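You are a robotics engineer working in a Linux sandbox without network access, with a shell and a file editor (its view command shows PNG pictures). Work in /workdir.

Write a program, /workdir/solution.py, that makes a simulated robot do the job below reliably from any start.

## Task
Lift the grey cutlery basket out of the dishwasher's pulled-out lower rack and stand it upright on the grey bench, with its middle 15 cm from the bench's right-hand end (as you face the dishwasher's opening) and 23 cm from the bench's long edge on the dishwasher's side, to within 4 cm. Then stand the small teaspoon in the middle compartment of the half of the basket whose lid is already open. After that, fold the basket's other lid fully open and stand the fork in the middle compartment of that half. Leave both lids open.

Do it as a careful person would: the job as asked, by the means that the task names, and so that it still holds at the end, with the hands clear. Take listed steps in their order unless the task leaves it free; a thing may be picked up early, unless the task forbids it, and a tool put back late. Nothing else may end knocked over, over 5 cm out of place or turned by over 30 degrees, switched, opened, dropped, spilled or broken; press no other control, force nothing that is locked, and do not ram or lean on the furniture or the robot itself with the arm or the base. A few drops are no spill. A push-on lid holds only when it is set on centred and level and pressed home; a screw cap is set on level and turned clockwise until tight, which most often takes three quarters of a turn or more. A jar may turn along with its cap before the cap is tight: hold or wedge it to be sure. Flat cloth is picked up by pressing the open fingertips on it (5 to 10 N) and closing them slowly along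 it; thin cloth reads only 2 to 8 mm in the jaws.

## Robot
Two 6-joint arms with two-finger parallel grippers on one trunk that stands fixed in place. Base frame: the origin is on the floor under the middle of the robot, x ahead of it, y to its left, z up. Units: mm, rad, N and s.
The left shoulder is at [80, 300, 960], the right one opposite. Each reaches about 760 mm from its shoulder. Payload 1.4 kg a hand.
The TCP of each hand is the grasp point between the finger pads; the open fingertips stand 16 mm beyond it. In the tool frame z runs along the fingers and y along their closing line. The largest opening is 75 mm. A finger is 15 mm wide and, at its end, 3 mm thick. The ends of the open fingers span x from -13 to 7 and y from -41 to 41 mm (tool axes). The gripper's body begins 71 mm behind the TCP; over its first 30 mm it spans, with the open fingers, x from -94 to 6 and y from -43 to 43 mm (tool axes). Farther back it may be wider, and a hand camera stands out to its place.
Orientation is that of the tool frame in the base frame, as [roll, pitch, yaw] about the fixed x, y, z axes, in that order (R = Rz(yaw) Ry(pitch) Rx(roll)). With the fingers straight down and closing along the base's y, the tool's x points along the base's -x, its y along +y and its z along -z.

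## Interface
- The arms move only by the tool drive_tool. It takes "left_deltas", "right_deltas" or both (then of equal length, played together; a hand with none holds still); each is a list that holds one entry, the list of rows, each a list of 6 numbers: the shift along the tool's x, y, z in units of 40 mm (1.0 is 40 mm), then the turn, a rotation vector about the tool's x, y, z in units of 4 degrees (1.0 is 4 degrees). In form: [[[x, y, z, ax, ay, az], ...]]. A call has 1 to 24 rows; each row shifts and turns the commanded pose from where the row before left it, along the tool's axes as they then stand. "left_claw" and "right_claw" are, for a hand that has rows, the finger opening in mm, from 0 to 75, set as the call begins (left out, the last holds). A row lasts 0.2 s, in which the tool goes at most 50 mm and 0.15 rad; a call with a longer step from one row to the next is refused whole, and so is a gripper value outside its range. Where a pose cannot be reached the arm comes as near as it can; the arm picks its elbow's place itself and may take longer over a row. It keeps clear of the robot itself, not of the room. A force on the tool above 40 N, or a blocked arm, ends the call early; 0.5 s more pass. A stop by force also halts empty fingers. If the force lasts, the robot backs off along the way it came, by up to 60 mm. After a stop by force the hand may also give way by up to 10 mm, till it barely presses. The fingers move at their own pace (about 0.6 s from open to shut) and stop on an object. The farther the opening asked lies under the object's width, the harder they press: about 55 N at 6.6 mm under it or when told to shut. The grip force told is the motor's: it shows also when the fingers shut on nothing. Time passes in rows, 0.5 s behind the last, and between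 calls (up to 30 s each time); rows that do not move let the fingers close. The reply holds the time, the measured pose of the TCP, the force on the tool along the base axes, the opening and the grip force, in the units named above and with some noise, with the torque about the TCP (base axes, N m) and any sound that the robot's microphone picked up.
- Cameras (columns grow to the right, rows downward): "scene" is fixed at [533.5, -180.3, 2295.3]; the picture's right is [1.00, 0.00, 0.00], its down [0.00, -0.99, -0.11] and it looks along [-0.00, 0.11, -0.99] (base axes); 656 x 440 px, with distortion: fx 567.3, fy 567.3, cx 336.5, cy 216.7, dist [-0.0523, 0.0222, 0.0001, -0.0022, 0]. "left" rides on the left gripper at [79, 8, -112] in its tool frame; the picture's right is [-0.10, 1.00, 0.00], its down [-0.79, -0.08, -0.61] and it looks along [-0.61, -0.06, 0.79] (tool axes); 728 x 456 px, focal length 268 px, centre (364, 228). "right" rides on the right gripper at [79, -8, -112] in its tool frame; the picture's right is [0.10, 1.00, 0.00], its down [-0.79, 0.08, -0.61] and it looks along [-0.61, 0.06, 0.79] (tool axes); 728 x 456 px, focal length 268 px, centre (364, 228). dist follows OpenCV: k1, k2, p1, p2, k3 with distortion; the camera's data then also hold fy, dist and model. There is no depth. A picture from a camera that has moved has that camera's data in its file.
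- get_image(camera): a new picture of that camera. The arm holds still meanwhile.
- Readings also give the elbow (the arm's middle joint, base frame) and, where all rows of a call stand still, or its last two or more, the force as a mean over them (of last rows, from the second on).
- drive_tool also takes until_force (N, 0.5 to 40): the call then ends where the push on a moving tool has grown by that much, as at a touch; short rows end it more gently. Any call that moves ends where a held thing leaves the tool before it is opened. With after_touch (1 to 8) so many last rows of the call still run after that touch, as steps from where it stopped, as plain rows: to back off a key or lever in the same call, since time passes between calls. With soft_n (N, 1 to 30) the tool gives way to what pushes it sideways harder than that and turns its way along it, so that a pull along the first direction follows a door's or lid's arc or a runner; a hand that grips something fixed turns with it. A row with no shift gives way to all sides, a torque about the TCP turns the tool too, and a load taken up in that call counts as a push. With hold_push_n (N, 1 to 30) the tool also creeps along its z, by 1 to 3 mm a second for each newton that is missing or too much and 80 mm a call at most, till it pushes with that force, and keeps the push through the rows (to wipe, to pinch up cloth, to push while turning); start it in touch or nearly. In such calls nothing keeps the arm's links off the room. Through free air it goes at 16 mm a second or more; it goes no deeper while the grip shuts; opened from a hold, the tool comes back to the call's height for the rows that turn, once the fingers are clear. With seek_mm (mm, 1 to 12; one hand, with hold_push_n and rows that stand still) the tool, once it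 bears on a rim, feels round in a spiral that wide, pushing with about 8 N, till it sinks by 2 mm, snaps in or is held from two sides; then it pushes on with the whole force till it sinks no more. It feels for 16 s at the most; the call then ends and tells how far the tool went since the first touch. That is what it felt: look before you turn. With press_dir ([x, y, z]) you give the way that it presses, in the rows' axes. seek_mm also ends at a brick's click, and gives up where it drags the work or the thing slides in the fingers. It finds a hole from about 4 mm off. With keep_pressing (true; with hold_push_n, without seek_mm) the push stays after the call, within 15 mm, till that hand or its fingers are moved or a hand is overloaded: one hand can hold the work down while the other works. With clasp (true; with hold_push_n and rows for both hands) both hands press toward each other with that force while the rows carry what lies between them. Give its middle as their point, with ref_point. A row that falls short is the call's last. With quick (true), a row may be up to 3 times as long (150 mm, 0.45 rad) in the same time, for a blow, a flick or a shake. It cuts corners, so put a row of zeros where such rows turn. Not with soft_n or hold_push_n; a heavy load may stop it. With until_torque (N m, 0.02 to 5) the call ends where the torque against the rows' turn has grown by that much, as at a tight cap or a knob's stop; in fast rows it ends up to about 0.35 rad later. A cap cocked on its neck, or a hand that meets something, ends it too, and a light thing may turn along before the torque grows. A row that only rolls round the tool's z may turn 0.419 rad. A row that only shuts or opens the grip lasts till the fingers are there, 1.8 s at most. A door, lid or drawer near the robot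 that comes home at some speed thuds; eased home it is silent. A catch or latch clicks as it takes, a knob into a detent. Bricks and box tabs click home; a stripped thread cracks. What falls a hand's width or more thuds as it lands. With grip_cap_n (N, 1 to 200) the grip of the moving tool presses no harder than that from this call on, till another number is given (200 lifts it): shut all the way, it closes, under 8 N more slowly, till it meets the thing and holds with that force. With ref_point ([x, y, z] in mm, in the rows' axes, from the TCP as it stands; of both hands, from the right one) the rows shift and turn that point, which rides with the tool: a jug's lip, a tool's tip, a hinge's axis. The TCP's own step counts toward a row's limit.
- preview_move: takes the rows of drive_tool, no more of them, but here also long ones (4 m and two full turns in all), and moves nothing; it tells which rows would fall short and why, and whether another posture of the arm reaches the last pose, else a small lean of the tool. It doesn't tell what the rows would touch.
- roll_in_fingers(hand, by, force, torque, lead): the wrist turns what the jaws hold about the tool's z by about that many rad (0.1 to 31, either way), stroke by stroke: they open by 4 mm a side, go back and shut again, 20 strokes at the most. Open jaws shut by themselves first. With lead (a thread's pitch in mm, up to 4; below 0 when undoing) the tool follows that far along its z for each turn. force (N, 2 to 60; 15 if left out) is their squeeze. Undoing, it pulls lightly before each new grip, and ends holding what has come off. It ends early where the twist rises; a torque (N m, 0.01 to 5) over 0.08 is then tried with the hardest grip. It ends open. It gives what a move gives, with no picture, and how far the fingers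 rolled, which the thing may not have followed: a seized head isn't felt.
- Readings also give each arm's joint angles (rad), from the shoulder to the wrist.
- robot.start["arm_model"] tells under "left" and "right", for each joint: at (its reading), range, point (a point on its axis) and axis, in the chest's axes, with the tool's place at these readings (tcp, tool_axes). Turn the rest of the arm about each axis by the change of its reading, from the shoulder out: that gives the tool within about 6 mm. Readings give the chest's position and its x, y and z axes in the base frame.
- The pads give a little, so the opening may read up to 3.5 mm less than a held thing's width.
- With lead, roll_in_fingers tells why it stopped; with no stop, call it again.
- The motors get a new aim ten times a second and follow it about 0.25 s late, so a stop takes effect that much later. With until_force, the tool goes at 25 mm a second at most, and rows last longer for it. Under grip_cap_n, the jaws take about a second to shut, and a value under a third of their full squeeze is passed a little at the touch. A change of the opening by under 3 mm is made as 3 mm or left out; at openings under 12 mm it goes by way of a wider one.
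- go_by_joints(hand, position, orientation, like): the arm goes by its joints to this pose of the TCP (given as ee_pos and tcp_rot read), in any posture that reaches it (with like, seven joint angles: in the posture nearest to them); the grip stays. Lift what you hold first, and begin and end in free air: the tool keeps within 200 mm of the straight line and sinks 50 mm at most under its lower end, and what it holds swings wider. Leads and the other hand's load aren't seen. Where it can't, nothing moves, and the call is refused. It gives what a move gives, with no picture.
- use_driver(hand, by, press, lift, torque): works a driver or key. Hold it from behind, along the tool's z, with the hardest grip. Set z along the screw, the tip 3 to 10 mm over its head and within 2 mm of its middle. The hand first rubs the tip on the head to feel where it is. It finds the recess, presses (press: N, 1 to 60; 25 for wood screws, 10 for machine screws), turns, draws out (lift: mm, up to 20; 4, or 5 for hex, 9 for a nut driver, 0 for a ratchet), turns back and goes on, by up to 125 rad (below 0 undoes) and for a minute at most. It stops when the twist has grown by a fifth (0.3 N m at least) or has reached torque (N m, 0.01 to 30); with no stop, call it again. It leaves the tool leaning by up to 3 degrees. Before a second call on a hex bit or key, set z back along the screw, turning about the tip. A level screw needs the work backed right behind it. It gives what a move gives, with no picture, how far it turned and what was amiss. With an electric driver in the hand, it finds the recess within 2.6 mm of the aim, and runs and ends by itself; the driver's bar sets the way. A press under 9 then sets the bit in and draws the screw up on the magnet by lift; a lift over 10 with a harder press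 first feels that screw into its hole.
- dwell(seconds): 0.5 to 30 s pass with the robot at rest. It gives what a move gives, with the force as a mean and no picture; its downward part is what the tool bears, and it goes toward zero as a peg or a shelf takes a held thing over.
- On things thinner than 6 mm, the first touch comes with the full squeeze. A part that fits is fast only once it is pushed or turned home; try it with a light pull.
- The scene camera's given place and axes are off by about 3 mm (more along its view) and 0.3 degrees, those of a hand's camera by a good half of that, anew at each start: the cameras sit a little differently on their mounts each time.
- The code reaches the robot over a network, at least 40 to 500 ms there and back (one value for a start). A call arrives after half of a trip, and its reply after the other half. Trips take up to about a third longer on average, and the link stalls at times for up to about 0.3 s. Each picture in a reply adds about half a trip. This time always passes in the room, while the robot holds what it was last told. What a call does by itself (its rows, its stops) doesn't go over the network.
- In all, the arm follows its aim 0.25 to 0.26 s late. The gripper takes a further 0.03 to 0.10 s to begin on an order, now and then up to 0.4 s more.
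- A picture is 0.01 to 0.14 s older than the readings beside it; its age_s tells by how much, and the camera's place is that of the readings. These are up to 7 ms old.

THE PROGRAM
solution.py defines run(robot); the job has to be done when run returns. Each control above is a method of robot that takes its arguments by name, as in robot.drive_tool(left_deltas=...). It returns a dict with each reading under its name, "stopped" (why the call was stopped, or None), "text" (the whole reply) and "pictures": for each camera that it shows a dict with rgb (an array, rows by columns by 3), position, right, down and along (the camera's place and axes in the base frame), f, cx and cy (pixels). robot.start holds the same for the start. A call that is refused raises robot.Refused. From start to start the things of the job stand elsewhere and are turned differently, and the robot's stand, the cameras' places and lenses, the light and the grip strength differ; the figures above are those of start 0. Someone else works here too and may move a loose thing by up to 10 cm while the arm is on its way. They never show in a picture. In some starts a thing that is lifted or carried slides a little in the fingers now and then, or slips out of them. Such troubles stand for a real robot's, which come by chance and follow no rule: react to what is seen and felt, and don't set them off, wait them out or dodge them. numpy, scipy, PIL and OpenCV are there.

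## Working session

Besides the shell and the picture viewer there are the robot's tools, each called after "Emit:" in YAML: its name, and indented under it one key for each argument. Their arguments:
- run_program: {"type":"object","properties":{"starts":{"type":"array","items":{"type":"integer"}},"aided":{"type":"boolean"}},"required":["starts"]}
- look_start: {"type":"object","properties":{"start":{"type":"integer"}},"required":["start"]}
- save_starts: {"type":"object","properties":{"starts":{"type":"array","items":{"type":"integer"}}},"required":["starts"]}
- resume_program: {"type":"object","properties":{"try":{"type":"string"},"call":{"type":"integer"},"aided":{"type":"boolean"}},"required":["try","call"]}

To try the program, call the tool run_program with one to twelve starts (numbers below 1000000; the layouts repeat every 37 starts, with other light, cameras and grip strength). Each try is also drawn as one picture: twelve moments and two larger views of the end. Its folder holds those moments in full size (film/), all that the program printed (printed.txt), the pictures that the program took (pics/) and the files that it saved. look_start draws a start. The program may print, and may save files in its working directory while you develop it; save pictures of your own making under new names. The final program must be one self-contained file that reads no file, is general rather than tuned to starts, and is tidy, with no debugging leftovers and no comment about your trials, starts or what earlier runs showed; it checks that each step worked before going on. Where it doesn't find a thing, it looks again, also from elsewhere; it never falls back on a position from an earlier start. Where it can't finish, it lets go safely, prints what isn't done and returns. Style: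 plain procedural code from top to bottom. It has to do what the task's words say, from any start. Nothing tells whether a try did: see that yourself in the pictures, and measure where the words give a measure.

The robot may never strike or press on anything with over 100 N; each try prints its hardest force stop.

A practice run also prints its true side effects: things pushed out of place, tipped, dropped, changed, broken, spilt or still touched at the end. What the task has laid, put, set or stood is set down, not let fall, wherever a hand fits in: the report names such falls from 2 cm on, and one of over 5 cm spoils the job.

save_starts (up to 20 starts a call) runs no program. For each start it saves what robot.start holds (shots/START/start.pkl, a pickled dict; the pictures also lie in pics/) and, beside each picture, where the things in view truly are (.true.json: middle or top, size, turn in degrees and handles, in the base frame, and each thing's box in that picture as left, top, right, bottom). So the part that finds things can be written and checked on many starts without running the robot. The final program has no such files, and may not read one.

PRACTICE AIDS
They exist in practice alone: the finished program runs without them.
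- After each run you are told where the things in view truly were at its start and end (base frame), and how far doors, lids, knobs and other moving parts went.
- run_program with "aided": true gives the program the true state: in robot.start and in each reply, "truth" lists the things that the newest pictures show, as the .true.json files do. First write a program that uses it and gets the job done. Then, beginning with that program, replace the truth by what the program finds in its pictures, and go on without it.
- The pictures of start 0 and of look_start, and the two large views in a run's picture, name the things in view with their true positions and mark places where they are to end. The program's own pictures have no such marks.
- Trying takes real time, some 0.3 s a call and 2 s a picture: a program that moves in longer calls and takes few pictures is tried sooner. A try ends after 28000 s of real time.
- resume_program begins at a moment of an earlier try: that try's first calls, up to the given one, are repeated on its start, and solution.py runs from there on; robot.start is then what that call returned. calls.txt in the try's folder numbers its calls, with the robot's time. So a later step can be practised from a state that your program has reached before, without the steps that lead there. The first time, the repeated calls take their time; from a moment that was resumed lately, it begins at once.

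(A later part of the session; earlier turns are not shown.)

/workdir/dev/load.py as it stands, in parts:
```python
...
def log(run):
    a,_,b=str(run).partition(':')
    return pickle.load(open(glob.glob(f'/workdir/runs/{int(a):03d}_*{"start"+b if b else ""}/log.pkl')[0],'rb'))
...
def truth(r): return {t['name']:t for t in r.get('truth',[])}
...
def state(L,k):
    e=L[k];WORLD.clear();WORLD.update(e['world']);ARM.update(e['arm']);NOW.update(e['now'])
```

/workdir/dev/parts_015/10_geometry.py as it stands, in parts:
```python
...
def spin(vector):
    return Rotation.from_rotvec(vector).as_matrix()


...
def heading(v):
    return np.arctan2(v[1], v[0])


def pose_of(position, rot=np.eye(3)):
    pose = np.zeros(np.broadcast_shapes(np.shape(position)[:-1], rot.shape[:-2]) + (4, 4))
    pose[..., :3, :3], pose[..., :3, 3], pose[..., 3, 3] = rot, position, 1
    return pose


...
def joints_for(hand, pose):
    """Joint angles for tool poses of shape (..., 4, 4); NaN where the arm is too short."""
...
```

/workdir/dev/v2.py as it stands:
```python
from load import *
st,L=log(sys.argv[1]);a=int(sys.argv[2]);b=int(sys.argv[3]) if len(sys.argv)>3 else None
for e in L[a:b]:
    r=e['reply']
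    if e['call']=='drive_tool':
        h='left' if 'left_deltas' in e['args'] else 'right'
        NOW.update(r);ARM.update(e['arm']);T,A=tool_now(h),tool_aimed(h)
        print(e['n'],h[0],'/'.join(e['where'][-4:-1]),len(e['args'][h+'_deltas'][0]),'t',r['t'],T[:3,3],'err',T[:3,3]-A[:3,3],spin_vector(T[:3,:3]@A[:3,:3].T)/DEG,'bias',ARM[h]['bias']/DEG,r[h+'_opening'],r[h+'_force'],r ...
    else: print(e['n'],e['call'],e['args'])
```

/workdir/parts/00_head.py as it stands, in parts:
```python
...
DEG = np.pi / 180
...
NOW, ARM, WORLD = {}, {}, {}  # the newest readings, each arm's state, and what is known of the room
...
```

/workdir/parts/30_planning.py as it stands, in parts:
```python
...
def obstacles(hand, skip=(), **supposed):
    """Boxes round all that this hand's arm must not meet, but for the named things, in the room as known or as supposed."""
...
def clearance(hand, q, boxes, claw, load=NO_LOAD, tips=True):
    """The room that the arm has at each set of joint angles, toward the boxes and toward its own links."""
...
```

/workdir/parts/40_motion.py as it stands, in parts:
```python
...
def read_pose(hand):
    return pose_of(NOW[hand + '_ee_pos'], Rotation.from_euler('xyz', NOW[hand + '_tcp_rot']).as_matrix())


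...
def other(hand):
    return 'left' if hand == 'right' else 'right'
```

Emit:
run_program:
  starts: [5,21,12,0]
  aided: true

```text
start 5: the program ran to its end; ended at 499 s after 243 calls; force stops 0; side effects: none; picture: runs/016_start5/film.png
truly, at the start (base frame, mm): cutlery basket middle [696.0, -286.0, 946.0], turned 165.0 degrees; loading bench top [1000.0, 35.0, 710.0], turned -180.0 degrees; teaspoon middle [509.0, 199.0, 717.0], turned 136.0 degrees; right basket lid middle [649.0, -274.0, 965.0], turned to -0.0 degrees (shut 0.0, open 86.0); fork middle [321.0, 310.0, 721.0], turned -20.0 degrees; steel dishwasher lower rack middle [710.0, -342.0, 880.0], slid to 525.0 (shut 0.0, open 525.0); left basket lid middle [710.0, -290.0, 1001.0], turned to 86.0 degrees (shut 0.0, open 86.0); steel dishwasher door middle [717.0, -316.0, 764.0], turned to 90.0 degrees (shut 0.0, open 90.0)
truly, at the end (base frame, mm): cutlery basket middle [336.0, -11.0, 819.0], turned -104.0 degrees; loading bench top [1000.0, 35.0, 710.0], turned -180.0 degrees; teaspoon middle [502.0, 225.0, 717.0], turned -84.0 degrees; right basket lid middle [324.0, -59.0, 838.0], turned to -0.0 degrees (shut 0.0, open 86.0); fork middle [321.0, 310.0, 721.0], turned -20.0 degrees; basket middle right well top [326.0, -49.0, 713.0], turned -104.0 degrees; left basket lid middle [339.0, 3.0, 874.0], turned to 85.9 degrees (shut 0.0, open 86.0)
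truly, parts that move: right basket lid turns from 0 (shut) to 86 (open) degrees: -0 at the start, -0 to -0 on the way, -0 at the end; steel dishwasher lower rack slides from 0 (shut) to 525 (open) mm: 525 at the start, 525 to 525 on the way, 525 at the end; left basket lid turns from 0 (shut) to 86 (open) degrees: 86 at the start, 85.8 to 86 on the way, 85.9 at the end; steel dishwasher door turns from 0 (shut) to 90 (open) degrees: 90 at the start, 90 to 90 on the way, 90 at the end; steel dishwasher tablet cover slides from 0 (shut) to 66 (open) mm: 66 at the start, 66 to 66 on the way, 66 at the end; steel dishwasher cover release key slides from 0 (shut) to 2 (open) mm: -0 at the start, -0 to -0 on the way, -0 at the end
open 50.2
sits [-22.8  -2.2  16.7] [-17.4   0.   15.9] 5.8
in hand 0.49 [ 0.5  2.8 -1.2] [4.7 2.5 3.6] tip [ 0.7  6.7 -4. ]
teaspoon options 12l48/-48 10l56/-48 10l64/-48 [30 30 30]
teaspoon seen [495.9 218.5 710.8] -84.13044043851782
teaspoon tracked [499.3 222.6 709.9] -83.91031367739583 0.3283784942854298
145 touch l t 279.4 p [494.7 279.1 730. ] err [1.4 0.4 7.5] [-0.1 -0.1 -0.3] F [-4.7, -2.7, 5.4] open 50.2
Setback: the left hand does not hold the teaspoon: it is 0.0 mm open
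find teaspoon [501.2 234.  710. ] {'fork': array([317.8, 304.6]), 'teaspoon': array([497.7, 217.6])}
teaspoon options 12l48/-48 10l56/-48 10l64/-48 [30 30 30]
teaspoon seen [498.9 218.8 708.5] -83.93153341557185
teaspoon tracked [499.4 219.  706.7] -84.28169243719763 0.38022341829140827
169 touch l t 331.9 p [495.1 276.4 730.1] err [1.3 1.2 6.8] [ 0.1 -0.   0.3] F [-5.8, -3.3, 4.9] open 49.9
Setback: the left hand does not hold the teaspoon: it is 0.0 mm open
find teaspoon [501.2 233.9 710. ] {'fork': array([319.5, 304.4]), 'teaspoon': array([499.5, 217.3])}
teaspoon options 12l48/-48 10l56/-48 10l64/-48 [30 30 30]
teaspoon seen [499.4 218.6 708.6] -84.34895715492772
teaspoon tracked [499.4 220.9 707.3] -83.77072618752902 0.442367974249916
197 touch l t 389.4 p [494.  276.8 730.2] err [ 0.8 -0.2  6.3] [ 0.1 -0.1 -0.1] F [-4.3, -1.0, 4.8] open 49.9
Setback: the left hand does not hold the teaspoon: it is 0.0 mm open
find teaspoon [501.2 233.9 710. ] {'fork': array([319.9, 305.2]), 'teaspoon': array([498.9, 217.8])}
teaspoon options 12l48/-48 10l56/-48 10l64/-48 [30 30 30]
teaspoon seen [497.4 218.7 709.9] -84.18944891733534
teaspoon tracked [499.3 220.9 707.1] -83.88141697500969 0.4136032170479264
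219 touch l t 439.3 p [494.1 277.9 730.1] err [0.8 0.9 6.4] [-0.2  0.6  0.4] F [-4.6, -2.4, 5.2] open 49.4
Setback: the left hand does not hold the teaspoon: it is 0.0 mm open
find teaspoon [501.2 234.  710. ] {'fork': array([319.4, 305.1]), 'teaspoon': array([498.6, 218. ])}
teaspoon options 12l48/-48 10l56/-48 10l64/-48 [30 30 30]
teaspoon seen [499.4 218.8 708.8] -84.53959075450989
teaspoon tracked [499.5 220.5 707.3] -84.34858637755056 0.38881662906096914
239 touch l t 486.6 p [493.9 276.7 730. ] err [-0.  -0.   6.1] [ 0.   0.2 -0.1] F [-5.0, -2.5, 5.0] open 49.9
Setback: the left hand does not hold the teaspoon: it is 0.0 mm open
Not done: stand the teaspoon in the basket; see that the basket is still in its place; open the second lid; stand the fork in the basket; check the result

start 21: the program ran to its end; ended at 102 s after 54 calls; force stops 0; side effects: none; picture: runs/016_start21/film.png
truly, at the start (base frame, mm): cutlery basket middle [696.0, -236.0, 946.0], turned 165.0 degrees; loading bench top [1000.0, 85.0, 710.0], turned -180.0 degrees; teaspoon middle [476.0, 231.0, 717.0], turned -117.0 degrees; right basket lid middle [649.0, -224.0, 965.0], turned to -0.0 degrees (shut 0.0, open 86.0); fork middle [309.0, 191.0, 721.0], turned 81.0 degrees; basket middle right well top [659.0, -226.0, 840.0], turned 165.0 degrees; steel dishwasher lower rack middle [710.0, -292.0, 880.0], slid to 525.0 (shut 0.0, open 525.0); left basket lid middle [710.0, -240.0, 1001.0], turned to 86.0 degrees (shut 0.0, open 86.0); steel dishwasher door middle [717.0, -266.0, 764.0], turned to 90.0 degrees (shut 0.0, open 90.0)
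truly, at the end (base frame, mm): cutlery basket middle [274.0, -113.0, 819.0], turned -91.0 degrees; loading bench top [1000.0, 85.0, 710.0], turned -180.0 degrees; teaspoon middle [476.0, 231.0, 717.0], turned -117.0 degrees; basket middle left well top [274.0, -74.0, 713.0], turned -91.0 degrees; right basket lid middle [273.0, -161.0, 838.0], turned to -0.0 degrees (shut 0.0, open 86.0); fork middle [309.0, 191.0, 721.0], turned 81.0 degrees; basket middle right well top [273.0, -152.0, 713.0], turned -91.0 degrees; left basket lid middle [274.0, -98.0, 874.0], turned to 86.0 degrees (shut 0.0, open 86.0)
truly, parts that move: right basket lid turns from 0 (shut) to 86 (open) degrees: -0 at the start, -0 to -0 on the way, -0 at the end; steel dishwasher lower rack slides from 0 (shut) to 525 (open) mm: 525 at the start, 525 to 525 on the way, 525 at the end; left basket lid turns from 0 (shut) to 86 (open) degrees: 86 at the start, 85.8 to 86 on the way, 86 at the end; steel dishwasher door turns from 0 (shut) to 90 (open) degrees: 90 at the start, 90 to 90 on the way, 90 at the end; steel dishwasher tablet cover slides from 0 (shut) to 66 (open) mm: 66 at the start, 66 to 66 on the way, 66 at the end; steel dishwasher cover release key slides from 0 (shut) to 2 (open) mm: -0 at the start, -0 to -0 on the way, -0 at the end; front cup shelf turns from 0 (shut) to 95 (open) degrees: -0 at the start, -0 to -0 on the way, -0 at the end
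10. ] -104.80000000000001 22.63673351226405
25 lifted r t 66.4 p [ 690.4 -230.2 1218.2] err [  2.8   1.7 -33.2] [-1.   5.4  0.2] F [-7.6, -0.9, -7.5] open 13.3
28 foot miss [ -8.3  -6.1 210.3] r t 78.2 p [ 334.9  -20.1 1132.2] err [  2.   -0.2 -11.6] [-1.6  2.7 -0.7] F [0.1, -0.7, -1.0] open 13.2
held miss [12.  -2.1 -0. ] 4.063337748666979
30 foot miss [ -8.3  -6.8 187.1] r t 79.4 p [ 326.3  -18.  1108.9] err [  3.8   0.1 -15.1] [-1.9  3.3 -0.2] F [4.3, 1.1, -2.0] open 13.2
31 foot miss [-11.4  -6.3 132.8] r t 80.8 p [ 322.6  -18.  1054.6] err [  0.1   0.  -12.9] [-1.7  3.1 -0.5] F [-0.3, 0.0, 1.8] open 13.2
held miss [ 1.2 -2.1 -0. ] -0.22755639953577408
33 foot miss [-11.2  -7.6  76.6] r t 82.3 p [321.1 -17.1 998.4] err [ -0.1  -1.2 -11.9] [-1.7  3.  -0.5] F [0.0, -1.5, 0.2] open 13.2
34 foot miss [-11.5  -7.5  30.1] r t 83.7 p [320.6 -17.3 952. ] err [ -0.6  -1.4 -12.3] [-1.6  2.9 -0.6] F [0.4, -0.4, 1.0] open 13.2
47 touch r t 93.9 p [324.  -14.6 924.2] err [ 2.8  1.3 11.9] [ 1.2 -4.1  0.5] F [-2.4, -0.7, 5.5] open 13.2
48 righted r t 95.7 p [320.  -33.8 919.6] err [ 4.6  4.1 14.6] [ 2.  -4.4  0.5] F [1.1, 1.9, 5.3] open 13.3
49 let go r t 97.1 p [320.  -33.4 920.6] err [ 4.6  4.5 15.6] [ 1.4 -4.1  0.6] F [-0.1, 0.2, -2.1] open 36.3
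basket off by [ -5.8 -62.3 126.8]
stand [312.4 -38.5 710. ] 25.200000000000006 worth 7.220751641234525 15.83578979762069 -210.4321401786896 1
Setback: there is no way to bring the basket to its place
basket off by [-61.5 -60.8   0.1]
Traceback (most recent call last):
  File "solution.py", line 1484, in run
    try: _run(_Spy(robot))
         ~~~~^^^^^^^^^^^^^
  File "solution.py", line 1457, in run
    while steps and attempt(*steps[0][1:]):
                    ~~~~~~~^^^^^^^^^^^^^^^
  File "solution.py", line 1434, in attempt
    step(*args)
    ~~~~^^^^^^^
  File "solution.py", line 1158, in move_basket
    hand, grip, stand = plan_carry()
                        ~~~~~~~~~~^^
  File "solution.py", line 1068, in plan_carry
    here, there = hold_marks(WORLD['basket'][None], grips, LEANS[:1]), hold_marks(stands, grips)
                  ~~~~~~~~~~^^^^^^^^^^^^^^^^^^^^^^^^^^^^^^^^^^^^^^^^^
  File "solution.py", line 1028, in hold_marks
    marks = np.stack([ease(hand, ways, around_basket(hand), 45).reshape(len(stands), len(grips), -1) for hand in SIDE], 1)
                      ~~~~~~~~~~~~~~~~~~~~~~~~~~~~~~~~~~~~~~~~~~~~~~~~~^^^^^^^^^^^^^^^^^^^^^^^^^^^^^
ValueError: cannot reshape array of size 0 into shape (1,0,newaxis)

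start 12: the program ran to its end; ended at 280 s after 173 calls; force stops 0; side effects: none; picture: runs/016_start12/film.png
truly, at the start (base frame, mm): cutlery basket middle [746.0, -286.0, 946.0], turned 165.0 degrees; loading bench top [1050.0, 35.0, 710.0], turned -180.0 degrees; teaspoon middle [393.0, 112.0, 717.0], turned 73.0 degrees; right basket lid middle [699.0, -274.0, 965.0], turned to -0.0 degrees (shut 0.0, open 86.0); fork middle [332.0, 281.0, 721.0], turned -153.0 degrees; basket middle right well top [709.0, -276.0, 840.0], turned 165.0 degrees; steel dishwasher lower rack middle [760.0, -342.0, 880.0], slid to 525.0 (shut 0.0, open 525.0); left basket lid middle [760.0, -290.0, 1001.0], turned to 86.0 degrees (shut 0.0, open 86.0); steel dishwasher door middle [767.0, -316.0, 764.0], turned to 90.0 degrees (shut 0.0, open 90.0)
truly, at the end (base frame, mm): cutlery basket middle [375.0, -148.0, 819.0], turned -104.0 degrees; loading bench top [1050.0, 35.0, 710.0], turned -180.0 degrees; teaspoon middle [399.0, -119.0, 780.0], turned 117.0 degrees; right basket lid middle [363.0, -195.0, 838.0], turned to -0.0 degrees (shut 0.0, open 86.0); fork middle [332.0, 281.0, 721.0], turned -153.0 degrees; left basket lid middle [379.0, -134.0, 874.0], turned to 86.0 degrees (shut 0.0, open 86.0)
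truly, parts that move: right basket lid turns from 0 (shut) to 86 (open) degrees: -0 at the start, -0 to -0 on the way, -0 at the end; steel dishwasher lower rack slides from 0 (shut) to 525 (open) mm: 525 at the start, 525 to 525 on the way, 525 at the end; left basket lid turns from 0 (shut) to 86 (open) degrees: 86 at the start, 85.8 to 86 on the way, 86 at the end; steel dishwasher door turns from 0 (shut) to 90 (open) degrees: 90 at the start, 90 to 90 on the way, 90 at the end; steel dishwasher tablet cover slides from 0 (shut) to 66 (open) mm: 66 at the start, 66 to 66 on the way, 66 at the end; steel dishwasher cover release key slides from 0 (shut) to 2 (open) mm: -0 at the start, -0 to -0 on the way, -0 at the end
oon options 12l48/-48 11l56/-48 11l64/-48 [ 1.8 30.  30. ]
teaspoon seen [371.8  85.4 702.3] -139.53088060112245
teaspoon tracked [372.5  93.5 701.9] -139.52025380635104 0.325968742774158
127 touch l t 217.5 p [414.6 128.5 718. ] err [ 0.7 -0.4  7.2] [-0.3  0.2  0.3] F [-6.7, -0.9, 4.3] open 50.0
sits [-55.3  -0.4  16.1] [-54.5   0.   18.9] 7.7
in hand 0.8 [2.8 0.2 0. ] [-0.6  0.2 -0.3] tip [ 2.8 -0.1 -0.2]
in hand 0.56 [ 2.1  0.4 -1.7] [-0.8  2.6  0.3] tip [ 2.4  0.9 -4.8]
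standing 13.934524536132812 [-53.8   0.6 145.5]
144 foot [-41.4  -2.  156.4] l t 241.9 p [ 380.7 -113.8 1006.3] err [-0.5 -0.4  0.9] [ 0.1 -0.2  0. ] F [4.8, -4.3, 0.1] open 7.7
147 foot [-41.9  -1.7 112. ] l t 245.0 p [ 381.7 -113.3  961.8] err [0.5 0.  1.4] [-0.1 -0.  -0.1] F [2.2, -3.8, -0.7] open 7.7
149 foot [-41.6  -1.8  68.2] l t 247.0 p [ 385.1 -112.6  918.1] err [0.3 0.  2.6] [-0.2  0.   0.1] F [2.0, -2.0, 1.8] open 7.7
150 foot [-41.7  -2.7  32.5] l t 248.4 p [ 384.7 -112.8  882.4] err [-0.1 -0.2  1.9] [-0.1  0.1  0.1] F [-0.5, -0.8, 2.1] open 7.7
161 touch [-39.9   1.5  -5.7] l t 256.8 p [ 387.2 -114.3  844.1] err [ 2.4 -1.7  7.7] [-0.8 -0.5  0.2] F [-0.1, 1.3, 3.6] open 7.7
basket off by [ -9.  -42.2  -0.1]
stand [379.9 -81.2 710. ] 65.10000000000001 worth 9.307160493779334 12.460845947265625 -205.23598775598296 1
Setback: there is no way to bring the basket to its place
basket off by [ -9.  -42.2  -0.1]
stand [379.9 -81.2 710. ] 65.10000000000001 worth 9.30572044556156 12.460845947265625 -205.23598775598296 1
Setback: there is no way to bring the basket to its place
basket off by [ -9.  -42.2  -0.1]
stand [379.9 -81.2 710. ] 65.10000000000001 worth 9.304825263269892 12.460845947265625 -205.23598775598296 1
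Setback: there is no way to bring the basket to its place
basket off by [ -9.  -42.2  -0.1]
stand [379.9 -81.2 710. ] 65.10000000000001 worth 9.304530260014685 12.460845947265625 -205.23598775598296 1
Setback: there is no way to bring the basket to its place
basket off by [ -9.1 -42.4  -0.1]
stand [379.9 -81.2 710. ] 65.10000000000001 worth 9.322819190271845 12.460845947265625 -205.23598775598296 1
Setback: there is no way to bring the basket to its place
basket off by [ -9.2 -42.1  -0.1]
stand [379.9 -81.2 710. ] 65.10000000000001 worth 9.306312995203486 12.460845947265625 -205.23598775598296 1
Setback: there is no way to bring the basket to its place
Not done: see that the basket is still in its place; open the second lid; stand the fork in the basket; check the result

start 0: the program ran to its end; ended at 408 s after 182 calls; force stops 0; side effects: none; picture: runs/016_start0/film.png
truly, at the start (base frame, mm): cutlery basket middle [696.0, -236.0, 946.0], turned 165.0 degrees; loading bench top [1000.0, 85.0, 710.0], turned -180.0 degrees; teaspoon middle [428.0, 250.0, 717.0], turned -57.0 degrees; right basket lid middle [649.0, -224.0, 965.0], turned to -0.0 degrees (shut 0.0, open 86.0); fork middle [223.0, 226.0, 721.0], turned 66.0 degrees; basket middle right well top [659.0, -226.0, 840.0], turned 165.0 degrees; steel dishwasher lower rack middle [710.0, -292.0, 880.0], slid to 525.0 (shut 0.0, open 525.0); left basket lid middle [710.0, -240.0, 1001.0], turned to 86.0 degrees (shut 0.0, open 86.0); steel dishwasher door middle [717.0, -266.0, 764.0], turned to 90.0 degrees (shut 0.0, open 90.0)
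truly, at the end (base frame, mm): cutlery basket middle [333.0, -39.0, 819.0], turned -105.0 degrees; loading bench top [1000.0, 85.0, 710.0], turned -180.0 degrees; teaspoon middle [428.0, 250.0, 717.0], turned -57.0 degrees; basket middle left well top [343.0, -1.0, 713.0], turned -105.0 degrees; right basket lid middle [321.0, -86.0, 838.0], turned to -0.0 degrees (shut 0.0, open 86.0); fork middle [223.0, 226.0, 721.0], turned 66.0 degrees; basket middle right well top [323.0, -76.0, 713.0], turned -105.0 degrees; left basket lid middle [337.0, -24.0, 874.0], turned to 85.9 degrees (shut 0.0, open 86.0)
truly, parts that move: right basket lid turns from 0 (shut) to 86 (open) degrees: -0 at the start, -0 to -0 on the way, -0 at the end; steel dishwasher lower rack slides from 0 (shut) to 525 (open) mm: 525 at the start, 525 to 525 on the way, 525 at the end; left basket lid turns from 0 (shut) to 86 (open) degrees: 86 at the start, 82.7 to 86 on the way, 85.9 at the end; steel dishwasher door turns from 0 (shut) to 90 (open) degrees: 90 at the start, 90 to 90 on the way, 90 at the end; steel dishwasher tablet cover slides from 0 (shut) to 66 (open) mm: 66 at the start, 66 to 66 on the way, 66 at the end; steel dishwasher cover release key slides from 0 (shut) to 2 (open) mm: -0 at the start, -0 to -0 on the way, -0 at the end
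 735.1] err [ 0.8 -0.8  9.8] [-0.6 -0.4 -0.2] F [-4.9, -1.1, 13.6] open 49.9
Setback: the left hand does not hold the teaspoon: it is 0.0 mm open
find teaspoon [426.7 249.  710. ] {'teaspoon': array([429.6, 246.8])}
teaspoon options 12l48/-48 11l56/-48 11l64/-48 [30.  30.  20.8]
teaspoon seen [428.8 249.4 711.4] -56.3891817947202
teaspoon tracked [427.6 249.  711.5] -55.608656955240015 0.31254228769727455
85 touch l t 193.4 p [396.7 296.  734.4] err [0.9 0.4 6.3] [-0.6 -0.   0.4] F [-5.0, -1.9, 10.6] open 49.9
Setback: the left hand does not hold the teaspoon: it is 0.0 mm open
find teaspoon [426.9 248.5 710. ] {'teaspoon': array([428. , 246.8])}
teaspoon options 12l48/-48 11l56/-48 11l64/-48 [30.  30.  21.1]
teaspoon seen [427.2 248.3 712.5] -55.73275276446149
teaspoon tracked [426.7 249.3 712.3] -54.757496164354954 0.23025707141694138
108 touch l t 243.2 p [394.1 296.  733.5] err [0.  0.6 8.6] [-0.6  0.1  0.1] F [-2.9, -0.8, 13.3] open 49.7
Setback: the left hand does not hold the teaspoon: it is 0.0 mm open
find teaspoon [426.8 248.9 710. ] {'teaspoon': array([427.8, 244.7])}
teaspoon options 12l48/-48 11l56/-48 11l64/-48 [30.  30.  20.6]
teaspoon seen [426.3 245.9 713.1] -55.602226820504335
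teaspoon tracked [425.2 246.6 712. ] -55.626099237305965 0.23846310378417968
129 touch l t 291.1 p [394.4 293.8 732.6] err [1.1 0.6 8. ] [-0.8  0.4  0.5] F [-3.8, -0.1, 12.8] open 50.2
Setback: the left hand does not hold the teaspoon: it is 0.0 mm open
find teaspoon [426.8 248.8 710. ] {'teaspoon': array([426.4, 241.8])}
teaspoon options 12l48/-48 11l56/-48 11l64/-48 [30.  29.7 20. ]
teaspoon seen [426.5 240.6 712.6] -55.8500957683726
teaspoon tracked [425.4 239.6 710.3] -55.45008945086878 0.22016390191189011
151 touch l t 340.3 p [394.5 286.3 732.6] err [1.1 0.2 5.7] [-0.4  0.3  0.6] F [-3.3, -0.7, 9.8] open 49.9
Setback: the left hand does not hold the teaspoon: it is 0.0 mm open
find teaspoon [426.8 248.7 710. ] {'teaspoon': array([425.8, 234.5])}
teaspoon options 12l48/-48 11l56/-48 11l64/-48 [30.  28.4 19. ]
teaspoon seen [426.5 241.6 713.9] -55.896648175707156
teaspoon tracked [426.2 239.6 712.1] -55.78740538126078 0.2514635323068958
177 touch l t 394.2 p [396.6 288.  733.1] err [2.1 1.7 8.4] [-1.   0.6  1.3] F [-2.1, 1.0, 13.3] open 49.9
Setback: the left hand does not hold the teaspoon: it is 0.0 mm open
Not done: stand the teaspoon in the basket; see that the basket is still in its place; open the second lid; stand the fork in the basket; check the result
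```

```bash
cd /workdir; export OMP_NUM_THREADS=1 OPENBLAS_NUM_THREADS=1; cat > dev/v3.py <<'P'
from load import *
for run in sys.argv[1:]:
    st,L=log(run);print('==',run);last={}
    for k,e in enumerate(L):
        t=truth(e['reply'])
        for n in ('cutlery basket','teaspoon','fork'):
            b=t.get(n)
            if b and e['call']=='get_image' and (n not in last or norm(np.array(b['centre'])-last[n])>2.5):
                last[n]=np.array(b['centre']);W=L[min(k+1,len(L)-1)]['world']
                M=W.get('basket') if n[0]=='c' else W['lying'].get(n)
                print(e['n'],e['args']['camera'],'/'.join(e['where'][-4:-1]),n,b['centre'],b.get('yaw'),b.get('tilt'),'model',(M[:3,3],round(heading(M[:,0])/DEG,1)) if M is not None else None)
P
python3 dev/v3.py 16:5 16:21 16:12 16:0; for s in 5 21 12 0; do echo "== $s"; head -22 runs/016_start$s/printed.txt; done
```

```text
== 16:5
3 scene get_bearings/survey/look_from_above cutlery basket [696.0, -286.0, 946.0] 165.0 0 model (array([ 696.3, -279.2,  837.3]), np.float64(164.9))
3 scene get_bearings/survey/look_from_above teaspoon [509.0, 199.0, 717.0] 136.0 0 model None
3 scene get_bearings/survey/look_from_above fork [321.0, 310.0, 721.0] -20.0 0 model None
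45 scene move_basket/set_basket_down/sight_held_basket cutlery basket [335.0, -74.0, 1027.0] -102.0 9 model (array([ 696.5, -282.8,  836.7]), np.float64(165.0))
48 scene move_basket/set_basket_down/sight_held_basket cutlery basket [330.0, -87.0, 949.0] -105.0 9 model (array([ 696.5, -282.8,  836.7]), np.float64(165.0))
67 scene move_basket/find_basket/look_from_above cutlery basket [336.0, -98.0, 819.0] -105.0 0 model (array([334.5, -89.1, 710. ]), np.float64(-104.7))
69 left open_lid/measure_basket/look_from cutlery basket [336.0, -11.0, 819.0] -104.0 0 model (array([336.5, -29.7, 702.1]), np.float64(-103.2))
93 scene stand_piece/find_piece/look_from_above teaspoon [514.0, 186.0, 717.0] 135.0 18 model None
114 left stand_piece/pick_up/sight_held_piece teaspoon [509.0, 189.0, 787.0] 137.0 19 model None
135 left stand_piece/pick_up/look_from teaspoon [502.0, 225.0, 717.0] -84.0 18 model (array([495.9, 218.5, 710.8]), np.float64(-84.1))
== 16:21
3 scene get_bearings/survey/look_from_above cutlery basket [696.0, -236.0, 946.0] 165.0 0 model (array([ 694.5, -236.5,  837. ]), np.float64(165.2))
3 scene get_bearings/survey/look_from_above teaspoon [476.0, 231.0, 717.0] -117.0 0 model None
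3 scene get_bearings/survey/look_from_above fork [309.0, 191.0, 721.0] 81.0 0 model None
29 scene move_basket/set_basket_down/sight_held_basket cutlery basket [340.0, -29.0, 1019.0] -101.0 11 model (array([ 694.2, -232.8,  838. ]), np.float64(164.4))
32 scene move_basket/set_basket_down/sight_held_basket cutlery basket [326.0, -28.0, 942.0] -105.0 11 model (array([ 694.2, -232.8,  838. ]), np.float64(164.4))
53 scene move_basket/find_basket/look_from_above cutlery basket [274.0, -113.0, 819.0] -91.0 0 model (array([ 324.5, -114.9,  836.8]), np.float64(-91.0))
== 16:12
3 scene get_bearings/survey/look_from_above cutlery basket [746.0, -286.0, 946.0] 165.0 0 model (array([ 747.6, -284. ,  837. ]), np.float64(165.4))
3 scene get_bearings/survey/look_from_above teaspoon [393.0, 112.0, 717.0] 73.0 0 model None
3 scene get_bearings/survey/look_from_above fork [332.0, 281.0, 721.0] -153.0 0 model None
39 scene move_basket/set_basket_down/sight_held_basket cutlery basket [382.0, -83.0, 1029.0] -105.0 5 model (array([ 749.9, -284.8,  835.6]), np.float64(164.4))
42 scene move_basket/set_basket_down/sight_held_basket cutlery basket [378.0, -84.0, 952.0] -105.0 5 model (array([ 749.9, -284.8,  835.6]), np.float64(164.4))
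62 scene move_basket/find_basket/look_from_above cutlery basket [382.0, -90.0, 819.0] -105.0 0 model (array([383. , -86.6, 710. ]), np.float64(-104.9))
64 left open_lid/measure_basket/look_from cutlery basket [376.0, -150.0, 819.0] -105.0 0 model (array([383. , -86.6, 710. ]), np.float64(-104.9))
93 left stand_piece/pick_up/sight_held_piece teaspoon [389.0, 112.0, 789.0] 74.0 0 model None
115 left stand_piece/pick_up/look_from teaspoon [384.0, 95.0, 717.0] -140.0 0 model (array([371.8,  85.4, 702.3]), np.float64(-139.5))
131 left stand_piece/pick_up/sight_held_piece teaspoon [385.0, 96.0, 787.0] -140.0 1 model None
133 left put_in_basket/measure_basket/look_from teaspoon [388.0, -31.0, 914.0] 84.0 73 model None
136 left stand_piece/put_in_basket/sight_held_piece teaspoon [382.0, -109.0, 958.0] 1.0 90 model None
148 left attempt/stand_piece/put_in_basket teaspoon [389.0, -108.0, 896.0] 152.0 85 model None
162 left attempt/stand_piece/put_in_basket teaspoon [397.0, -107.0, 782.0] 156.0 86 model None
165 left attempt/stand_piece/put_in_basket teaspoon [399.0, -119.0, 780.0] 117.0 75 model None
== 16:0
3 scene get_bearings/survey/look_from_above cutlery basket [696.0, -236.0, 946.0] 165.0 0 model (array([ 697.1, -237.1,  837. ]), np.float64(165.3))
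3 scene get_bearings/survey/look_from_above teaspoon [428.0, 250.0, 717.0] -57.0 0 model None
3 scene get_bearings/survey/look_from_above fork [223.0, 226.0, 721.0] 66.0 0 model None
28 scene move_basket/set_basket_down/sight_held_basket cutlery basket [331.0, -32.0, 1024.0] -106.0 9 model (array([ 700.8, -240. ,  838.4]), np.float64(164.8))
31 scene move_basket/set_basket_down/sight_held_basket cutlery basket [329.0, -28.0, 948.0] -105.0 9 model (array([ 700.8, -240. ,  838.4]), np.float64(164.8))
50 scene move_basket/find_basket/look_from_above cutlery basket [333.0, -39.0, 819.0] -105.0 0 model (array([331.8, -37.5, 710. ]), np.float64(-104.5))
== 5
find teaspoon [508.5 211.2 710. ] {'fork': array([320.3, 305.7]), 'teaspoon': array([506.4, 194.1])}
basket off by [ 365.3 -189.8  127.3]
stand [329.  -87.7 710. ] -105.0 worth 24.085803542981125 24.085803542981125 23.35882568359375 6
carry right [-57.   0.   0.] 1.0 6.0 [329.  -87.7 710. ] -105.0 23.35882568359375
Setback: the right hand does not see the basket
basket off by [ 365.3 -189.7  127.3]
stand [329.  -87.7 710. ] -105.0 worth 24.085803542981125 24.085803542981125 23.36956787109375 6
carry right [-57.   0.   0.] 1.0 6.0 [329.  -87.7 710. ] -105.0 23.36956787109375
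41 lifted r t 101.1 p [ 695.5 -281.3 1214.4] err [  5.7  -0.4 -35.6] [-0.6  5.4 -0. ] F [-10.4, -0.7, -7.0] open 13.4
44 foot miss [ -4.8  -4.2 209.3] r t 111.4 p [ 337.3  -73.3 1131.5] err [  4.4  -0.5 -11.2] [-1.   2.4 -0.9] F [0.5, -0.4, 1.3] open 13.0
held miss [ 4.8 14.2 -0. ] 3.2433595535336366
46 foot miss [ -4.7  -3.5 188.7] r t 113.0 p [ 333.8  -88.1 1110.9] err [  5.2  -0.6 -12.7] [-0.8  2.6 -0.9] F [1.4, -0.1, -0.9] open 13.0
47 foot miss [ -5.5  -3.8 131.2] r t 114.5 p [ 332.9  -88.  1053.4] err [  4.3  -0.4 -11.8] [-0.9  2.6 -0.8] F [-0.3, -0.5, 0.4] open 13.0
held miss [-0.4 -0.4 -0. ] 0.21150970095850188
49 foot miss [-8.5 -4.4 75.7] r t 116.4 p [330.6 -88.3 997.8] err [  1.5  -1.1 -11.4] [-0.9  2.7 -1. ] F [1.7, -0.4, -0.3] open 13.0
50 foot miss [-8.1 -4.3 31.4] r t 118.0 p [330.8 -88.1 953.6] err [  1.7  -0.9 -10.2] [-0.9  2.6 -1. ] F [-0.6, -1.1, 1.6] open 13.0
61 touch r t 128.6 p [332.1 -88.  928.3] err [ 3.1 -0.8  8.5] [ 0.8 -2.4 -0.2] F [-1.9, -0.2, 8.8] open 13.0
62 righted r t 130.6 p [ 327.  -107.9  922. ] err [3.8 1.3 9.5] [ 1.  -2.6  0.6] F [1.0, 2.2, 5.0] open 13.4
63 let go r t 132.6 p [ 327.  -107.5  924.5] err [ 3.8  1.7 12. ] [ 1.4 -2.8  0.9] F [0.3, -1.1, -1.1] open 36.2
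basket off by [3.5 0.6 0. ]
lids [-2. 86.]
teaspoon options 12l48/-48 10l56/-48 10l64/-48 [-205.2 -205.2 -205.2]
== 21
find teaspoon [471.8 229.2 710. ] {'teaspoon': array([483.2, 238.9])}
find fork [304.7 189.9 710. ] {'fork': array([313.1, 188.5])}
basket off by [ 364.  -184.   127.1]
stand [328.4 -34.5 710. ] -104.80000000000001 worth 21.467075668470198 21.467075668470198 22.63673351226405 6
carry right [-56.8  -5.    0. ] 1.0 6.0 [328.4 -34.5 710. ] -104.80000000000001 22.63673351226405
25 lifted r t 66.4 p [ 690.4 -230.2 1218.2] err [  2.8   1.7 -33.2] [-1.   5.4  0.2] F [-7.6, -0.9, -7.5] open 13.3
28 foot miss [ -8.3  -6.1 210.3] r t 78.2 p [ 334.9  -20.1 1132.2] err [  2.   -0.2 -11.6] [-1.6  2.7 -0.7] F [0.1, -0.7, -1.0] open 13.2
held miss [12.  -2.1 -0. ] 4.063337748666979
30 foot miss [ -8.3  -6.8 187.1] r t 79.4 p [ 326.3  -18.  1108.9] err [  3.8   0.1 -15.1] [-1.9  3.3 -0.2] F [4.3, 1.1, -2.0] open 13.2
31 foot miss [-11.4  -6.3 132.8] r t 80.8 p [ 322.6  -18.  1054.6] err [  0.1   0.  -12.9] [-1.7  3.1 -0.5] F [-0.3, 0.0, 1.8] open 13.2
held miss [ 1.2 -2.1 -0. ] -0.22755639953577408
33 foot miss [-11.2  -7.6  76.6] r t 82.3 p [321.1 -17.1 998.4] err [ -0.1  -1.2 -11.9] [-1.7  3.  -0.5] F [0.0, -1.5, 0.2] open 13.2
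34 foot miss [-11.5  -7.5  30.1] r t 83.7 p [320.6 -17.3 952. ] err [ -0.6  -1.4 -12.3] [-1.6  2.9 -0.6] F [0.4, -0.4, 1.0] open 13.2
47 touch r t 93.9 p [324.  -14.6 924.2] err [ 2.8  1.3 11.9] [ 1.2 -4.1  0.5] F [-2.4, -0.7, 5.5] open 13.2
48 righted r t 95.7 p [320.  -33.8 919.6] err [ 4.6  4.1 14.6] [ 2.  -4.4  0.5] F [1.1, 1.9, 5.3] open 13.3
49 let go r t 97.1 p [320.  -33.4 920.6] err [ 4.6  4.5 15.6] [ 1.4 -4.1  0.6] F [-0.1, 0.2, -2.1] open 36.3
basket off by [ -5.8 -62.3 126.8]
stand [312.4 -38.5 710. ] 25.200000000000006 worth 7.220751641234525 15.83578979762069 -210.4321401786896 1
Setback: there is no way to bring the basket to its place
basket off by [-61.5 -60.8   0.1]
Traceback (most recent call last):
  File "solution.py", line 1484, in run
== 12
find teaspoon [393.9 114.4 710. ] {'teaspoon': array([387.3, 106.1])}
find fork [330.4 280.4 710. ] {'fork': array([326.2, 274.1])}
basket off by [ 361.6 -180.9  127. ]
stand [379.9 -85.2 710. ] -104.9 worth 20.041188382095555 20.041188382095555 23.0587158203125 5
carry right [-57.   0.   0.] 1.0 3.0 [379.9 -85.2 710. ] -104.9 23.0587158203125
35 lifted r t 81.5 p [ 748.4 -282.6 1212.9] err [  5.    0.5 -36. ] [-0.5  6.   0.4] F [-9.2, -1.1, -5.5] open 13.3
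38 foot miss [ -7.4  -3.9 207.7] r t 93.4 p [ 383.5  -81.7 1130.7] err [  2.5  -0.6 -10. ] [-0.9  2.7 -0.4] F [0.1, -0.4, -0.2] open 13.3
held miss [ 3.2  2.4 -0. ] 0.4380767378320961
40 foot miss [ -6.   -3.  190.2] r t 94.6 p [ 381.2  -83.6 1113.3] err [ 3.3 -0.  -9.9] [-0.8  2.5 -0.4] F [0.7, 1.3, -0.8] open 13.3
41 foot miss [ -6.6  -3.6 130.5] r t 96.1 p [ 380.1  -84.3 1053.6] err [ 2.3 -0.7 -9.5] [-0.8  2.4 -0.5] F [-0.4, 0.0, 0.8] open 13.3
held miss [-0.3  1.  -0. ] 0.3553388421391303
43 foot miss [-8.6 -2.8 72.1] r t 97.7 p [378.9 -84.9 995.2] err [  0.7  -0.2 -12.6] [-0.7  2.5 -0.5] F [0.0, 0.6, 0.0] open 13.3
44 foot miss [-8.1 -4.3 32. ] r t 98.8 p [379.8 -86.5 955.1] err [  1.6  -1.9 -10.7] [-0.7  2.6 -0.7] F [-0.4, 0.2, 1.0] open 13.3
56 touch r t 108.1 p [382.  -85.6 925.6] err [ 3.8 -1.   7.8] [0.9 0.2 0.1] F [-2.9, -0.7, 6.6] open 13.3
57 righted r t 109.2 p [379.8 -92.9 923.7] err [4.4 2.7 9.9] [1.  0.  0.1] F [0.7, 2.3, 5.3] open 13.6
58 let go r t 110.6 p [378.2 -94.3 917. ] err [2.9 1.2 3.2] [ 0.2 -0.9  0. ] F [-0.4, 0.9, 4.0] open 35.7
basket off by [-2.9 16.5 -0. ]
lids [ 0.2 90.2]
teaspoon options 12l48/-48 11l56/-48 11l64/-48 [-34.2 -25.9 -16.3]
relay teaspoon 56.41569519042969 left [375.5  86.8 710. ] -139.9 [ 0.  0. -1.]
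teaspoon seen [382.3 100.5 704.3] 73.27858539883078
teaspoon tracked [379.9  97.3 703.8] 73.86570940533036 0.36295088175638185
== 0
find teaspoon [426.8 248.8 710. ] {'teaspoon': array([430.7, 244.7])}
find fork [222.1 224.7 710. ] {'fork': array([219.9, 224.2])}
basket off by [ 364.5 -184.4  127. ]
stand [330.5 -34.7 710. ] -104.9 worth 16.999542236328125 21.467075668470198 23.12640380859375 8
carry right [-57.   0.   0.] 1.0 6.0 [330.5 -34.7 710. ] -104.9 23.12640380859375
24 lifted r t 70.5 p [ 699.5 -236.6 1216.9] err [  5.2   1.7 -34.9] [-0.9  5.2  0.4] F [-14.3, -2.1, -9.1] open 13.5
27 foot miss [ -7.8  -4.6 208.9] r t 82.9 p [ 336.3  -19.  1130.9] err [  1.8   0.8 -13.9] [-1.5  2.5 -0.6] F [-0.7, 0.0, -0.4] open 13.5
held miss [ 0.5 -5.8  0. ] -0.3670737000719099
29 foot miss [ -7.1  -5.  191.6] r t 84.6 p [ 335.5  -13.8 1113.7] err [  1.8   0.2 -13.2] [-1.4  2.3 -0.4] F [0.6, -0.7, 0.6] open 13.5
30 foot miss [ -8.5  -5.8 131.3] r t 86.5 p [ 334.2  -14.7 1053.4] err [  0.4  -0.6 -12.8] [-1.4  2.4 -0.5] F [0.7, -1.0, 1.8] open 13.5
held miss [ 0.  -0.2 -0. ] 0.09617483646280832
32 foot miss [-9.6 -5.4 76.4] r t 88.6 p [332.5 -14.3 998.6] err [ -1.3  -0.5 -12.2] [-1.3  2.2 -0.3] F [-0.8, -1.6, 1.6] open 13.5
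33 foot miss [-9.2 -5.4 32.1] r t 90.2 p [332.5 -14.1 954.3] err [ -1.3  -0.3 -10.9] [-1.4  2.1 -0.3] F [-0.8, -1.6, 2.1] open 13.5
44 touch r t 101.1 p [334.  -13.  928.4] err [0.3 0.8 7.3] [ 1.1 -1.3  0. ] F [-2.0, -1.9, 4.9] open 13.5
45 righted r t 103.2 p [331.1 -32.  925.5] err [ 3.1  3.8 11.6] [ 1.8 -1.7 -0. ] F [0.1, 3.3, 5.5] open 13.5
46 let go r t 104.8 p [327.3 -33.3 917.7] err [-0.6  2.5  3.8] [ 0.5 -0.7  0.1] F [-1.1, -0.1, 3.6] open 36.4
basket off by [-0.8 15.2  0. ]
lids [ 1.  88.8]
teaspoon options 12l48/-48 11l56/-48 11l64/-48 [30.  30.  20.5]
teaspoon seen [431.4 247.7 706.7] -57.15227558414119
teaspoon tracked [429.7 248.9 708.8] -57.165330599957635 0.43881133955581636
64 touch l t 144.0 p [399.9 295.7 735.1] err [ 0.8 -0.8  9.8] [-0.6 -0.4 -0.2] F [-4.9, -1.1, 13.6] open 49.9
```

```bash
cd /workdir; export OMP_NUM_THREADS=1 OPENBLAS_NUM_THREADS=1; python3 dev/v2.py 16:5 60 72; python3 dev/v2.py 16:12 56 68;  python3 dev/v2.py 16:21 44 56; cat > dev/t42.py <<'P'
from load import *
for run,a,b in (('16:5',63,69),('16:12',58,64),('16:21',49,53)):
    st,L=log(run)
    for k in range(a,b):
        e=L[k]
        if e['call']!='drive_tool': continue
        h='left' if 'left_deltas' in e['args'] else 'right'
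        state(L,k);prev=[x for x in L[:k] if x['call']=='drive_tool'][-1]['reply'];NOW.update(prev);P=read_pose(h);qs=[]
        for r in e['args'][h+'_deltas'][0]:
            P=P@pose_of(np.array(r[:3])*40,spin(np.array(r[3:])*4*DEG));qs.append(joints_for(h,P))
        qs=np.array(qs);bx=obstacles(h,skip=('bench','washer','rack','robot',('arm',other(h))))
        print(run,e['n'],h,clearance(h,qs,bx,ARM[h]['claw']).round(0))
P
python3 dev/t42.py
```

```text
61 r set_basket_down/sink_to_touch/glide 1 t 128.6 [332.1 -88.  928.3] err [ 3.1 -0.8  8.5] [ 0.8 -2.4 -0.2] bias [-0.2  0.5 -0.2  0.1  0.1 -0. ] 13.0 [-1.9, -0.2, 8.8]  
62 r move_basket/set_basket_down/glide 6 t 130.6 [ 327.  -107.9  922. ] err [3.8 1.3 9.5] [ 1.  -2.6  0.6] bias [-0.2  0.5 -0.2  0.1  0.1 -0. ] 13.4 [1.0, 2.2, 5.0]  
63 r set_basket_down/let_go/set_claw 3 t 132.6 [ 327.  -107.5  924.5] err [ 3.8  1.7 12. ] [ 1.4 -2.8  0.9] bias [-0.2  0.5 -0.2  0.1  0.1 -0. ] 36.2 [0.3, -1.1, -1.1]  
64 r move_basket/set_basket_down/glide 4 t 134.2 [ 309.4 -150.9  913.7] err [ 0.4  0.7 -3.4] [ 1.2 -3.   0.4] bias [-0.2  0.5 -0.2  0.1  0.1 -0. ] 36.2 [2.2, 1.7, -4.6]  
65 r look_from_above/park/travel 24 t 139.7 [ 341.  -211.  1070.2] err [142.7  89.1  -4.9] [ 35.8 -26.3  12.3] bias [-0.2  0.5 -0.2  0.1  0.1 -0. ] 36.2 [0.9, 1.3, -1.6]  
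66 r look_from_above/park/travel 9 t 142.3 [ 193.  -304.5 1062.8] err [ -5.4  -4.3 -12.2] [ 1.1 -3.1  0.7] bias [-0.2  0.5 -0.2  0.1  0.1 -0. ] 36.2 [1.7, 2.6, -0.2]  
67 get_image {'camera': 'scene'}
68 l measure_basket/look_from/travel 19 t 147.8 [372.5  50.7 910.5] err [0.1 1.2 0.5] [ 0.5 -0.3  0.1] bias [0. 0. 0. 0. 0. 0.] 74.9 [-0.6, 0.8, 1.8]  
69 get_image {'camera': 'left'}
70 l stand_piece/park/travel 20 t 153.8 [ 196.4  297.1 1080. ] err [0.5 1.7 3.8] [ 0.3 -0.8 -0. ] bias [0. 0. 0. 0. 0. 0.] 74.9 [0.1, -2.6, 1.9]  
71 l stand_piece/pick_up/set_claw 3 t 156.2 [ 196.4  297.2 1080. ] err [0.5 1.8 3.8] [ 0.3 -0.8  0. ] bias [0. 0. 0. 0. 0. 0.] 74.9 [1.2, -0.9, 0.7]  
72 l pick_up/look_from/travel 18 t 160.5 [477.2 185.4 780.8] err [-0.4  1.1  1.9] [-0.1 -0.4  0.2] bias [0. 0. 0. 0. 0. 0.] 74.9 [0.3, 1.1, 2.5]  
57 r move_basket/set_basket_down/glide 3 t 109.2 [379.8 -92.9 923.7] err [4.4 2.7 9.9] [1.  0.  0.1] bias [-0.2  0.5 -0.7  0.7 -0.1  0.1] 13.6 [0.7, 2.3, 5.3]  
58 r set_basket_down/let_go/set_claw 3 t 110.6 [378.2 -94.3 917. ] err [2.9 1.2 3.2] [ 0.2 -0.9  0. ] bias [-0.2  0.5 -0.7  0.7 -0.1  0.1] 35.7 [-0.4, 0.9, 4.0]  
59 r move_basket/set_basket_down/glide 4 t 112.0 [ 364.5 -138.5  913.3] err [ 1.3  0.3 -2.9] [-0.1  0.5  0. ] bias [-0.2  0.5 -0.7  0.7 -0.1  0.1] 35.7 [2.9, 2.2, -4.9]  
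60 r look_from_above/park/travel 24 t 117.4 [ 390.7 -175.  1112.7] err [191.  124.5  38.1] [ 47.9 -27.8  15.1] bias [-0.2  0.5 -0.7  0.7 -0.1  0.1] 35.7 [1.0, 0.5, -2.1]  
61 r look_from_above/park/travel 12 t 120.5 [ 197.  -300.5 1074.8] err [-2.7 -1.   0.3] [ 0.1 -0.1  0.2] bias [-0.2  0.5 -0.7  0.7 -0.1  0.1] 35.7 [-1.1, -1.9, -5.2]  
62 get_image {'camera': 'scene'}
63 l measure_basket/look_from/travel 21 t 125.7 [419.9  32.4 890.1] err [ 2.2 -0.4  1.4] [ 0.3 -0.5  0.3] bias [0. 0. 0. 0. 0. 0.] 74.9 [-1.3, 1.1, 1.1]  
64 get_image {'camera': 'left'}
65 l look_from_above/park/travel 21 t 130.7 [ 191.1  298.1 1081.2] err [1.9 0.4 2. ] [ 0.  -0.2 -0.2] bias [0. 0. 0. 0. 0. 0.] 74.9 [0.8, 2.9, 3.8]  
66 get_image {'camera': 'scene'}
67 l measure_basket/look_from/travel 24 t 136.3 [428.3  -9.4 897. ] err [ 0.6  9.2 20. ] [ 0.9 -6.4 -0.5] bias [0. 0. 0. 0. 0. 0.] 74.9 [-4.0, 1.5, 0.4]  
68 l measure_basket/look_from/travel 1 t 137.1 [428.6 -17.1 879.7] err [0.8 1.5 2.7] [ 0.4 -0.3  0.1] bias [0. 0. 0. 0. 0. 0.] 74.9 [-9.0, 0.5, 2.2]  
45 r set_basket_down/sink_to_touch/glide 1 t 92.3 [322.  -15.7 927.8] err [0.8 0.3 7.5] [ 0.8 -3.   0.2] bias [-0.1  0.3 -0.4  0.6 -0.1  0. ] 13.2 [-2.3, -1.6, 3.7]  
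46 r set_basket_down/sink_to_touch/glide 1 t 93.1 [324.7 -14.8 925.3] err [3.5 1.1 9. ] [ 0.9 -3.9  0.5] bias [-0.1  0.3 -0.4  0.6 -0.1  0. ] 13.2 [-1.7, -0.9, 0.6]  
47 r set_basket_down/sink_to_touch/glide 1 t 93.9 [324.  -14.6 924.2] err [ 2.8  1.3 11.9] [ 1.2 -4.1  0.5] bias [-0.1  0.3 -0.4  0.6 -0.1  0. ] 13.2 [-2.4, -0.7, 5.5]  
48 r move_basket/set_basket_down/glide 6 t 95.7 [320.  -33.8 919.6] err [ 4.6  4.1 14.6] [ 2.  -4.4  0.5] bias [-0.1  0.3 -0.4  0.6 -0.1  0. ] 13.3 [1.1, 1.9, 5.3]  
49 r set_basket_down/let_go/set_claw 3 t 97.1 [320.  -33.4 920.6] err [ 4.6  4.5 15.6] [ 1.4 -4.1  0.6] bias [-0.1  0.3 -0.4  0.6 -0.1  0. ] 36.3 [-0.1, 0.2, -2.1]  
50 r move_basket/set_basket_down/glide 4 t 97.9 [320.1 -33.4 920.6] err [15.2 48.  11. ] [ 1.4 -4.1  0.6] bias [-0.1  0.3 -0.4  0.6 -0.1  0. ] 36.3 [-0.1, 0.3, -2.7]  
51 r look_from_above/park/travel 24 t 98.7 [320.1 -33.4 920.6] err [ 131.6  268.9 -158.8] [85.4 12.4 14.7] bias [-0.1  0.3 -0.4  0.6 -0.1  0. ] 36.3 [-0.4, 0.8, -2.5]  
52 r look_from_above/park/travel 9 t 101.1 [ 218.4 -194.2  885. ] err [  29.9  108.1 -194.5] [49.4 30.3 31.4] bias [-0.1  0.3 -0.4  0.6 -0.1  0. ] 36.3 [0.6, 1.7, -0.6]  
53 get_image {'camera': 'scene'}
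54 get_image {'camera': 'scene'}
16:5 64 right [10. 19. 29. 38.]
16:5 65 right [ 40.  39.  39.  39.  43.  48.  49.  50.  52.  53.  55.  56.  62.  67.  73.  78.  82.  87.  92.  96. 100. 103. 107. 110.]
16:5 66 right [112. 114. 110. 101.  90.  77.  63.  48.  32.]
16:5 68 left [65. 73. 81. 84. 87. 88. 89. 88. 86. 83. 80. 76. 71. 67. 62. 57. 52. 48. 45.]
16:12 59 right [ 9. 11. 20. 30.]
16:12 60 right [ 39.  40.  38.  39.  44.  45.  45.  46.  47.  48.  49.  50.  51.  52.  58.  63.  68.  73.  78.  83.  88.  92.  97. 101.]
16:12 61 right [104. 108. 111. 114. 116. 117. 115. 109.  95.  81.  64.  46.]
16:12 63 left [61. 67. 72. 76. 80. 83. 84. 85. 85. 84. 82. 79. 76. 72. 68. 64. 59. 55. 51. 48. 44.]
16:21 50 right [ 5.  8. 13. 23.]
16:21 51 right [ -6.  -1.  18.  41.  63.  69.  71.  74.  77.  80.  83.  87.  90.  93.  96.  99. 102. 105. 108. 110. 113. 115. 117. 119.]
16:21 52 right [-0. -1. 14. 27. 22. 27. 34. 19. 10.]
```

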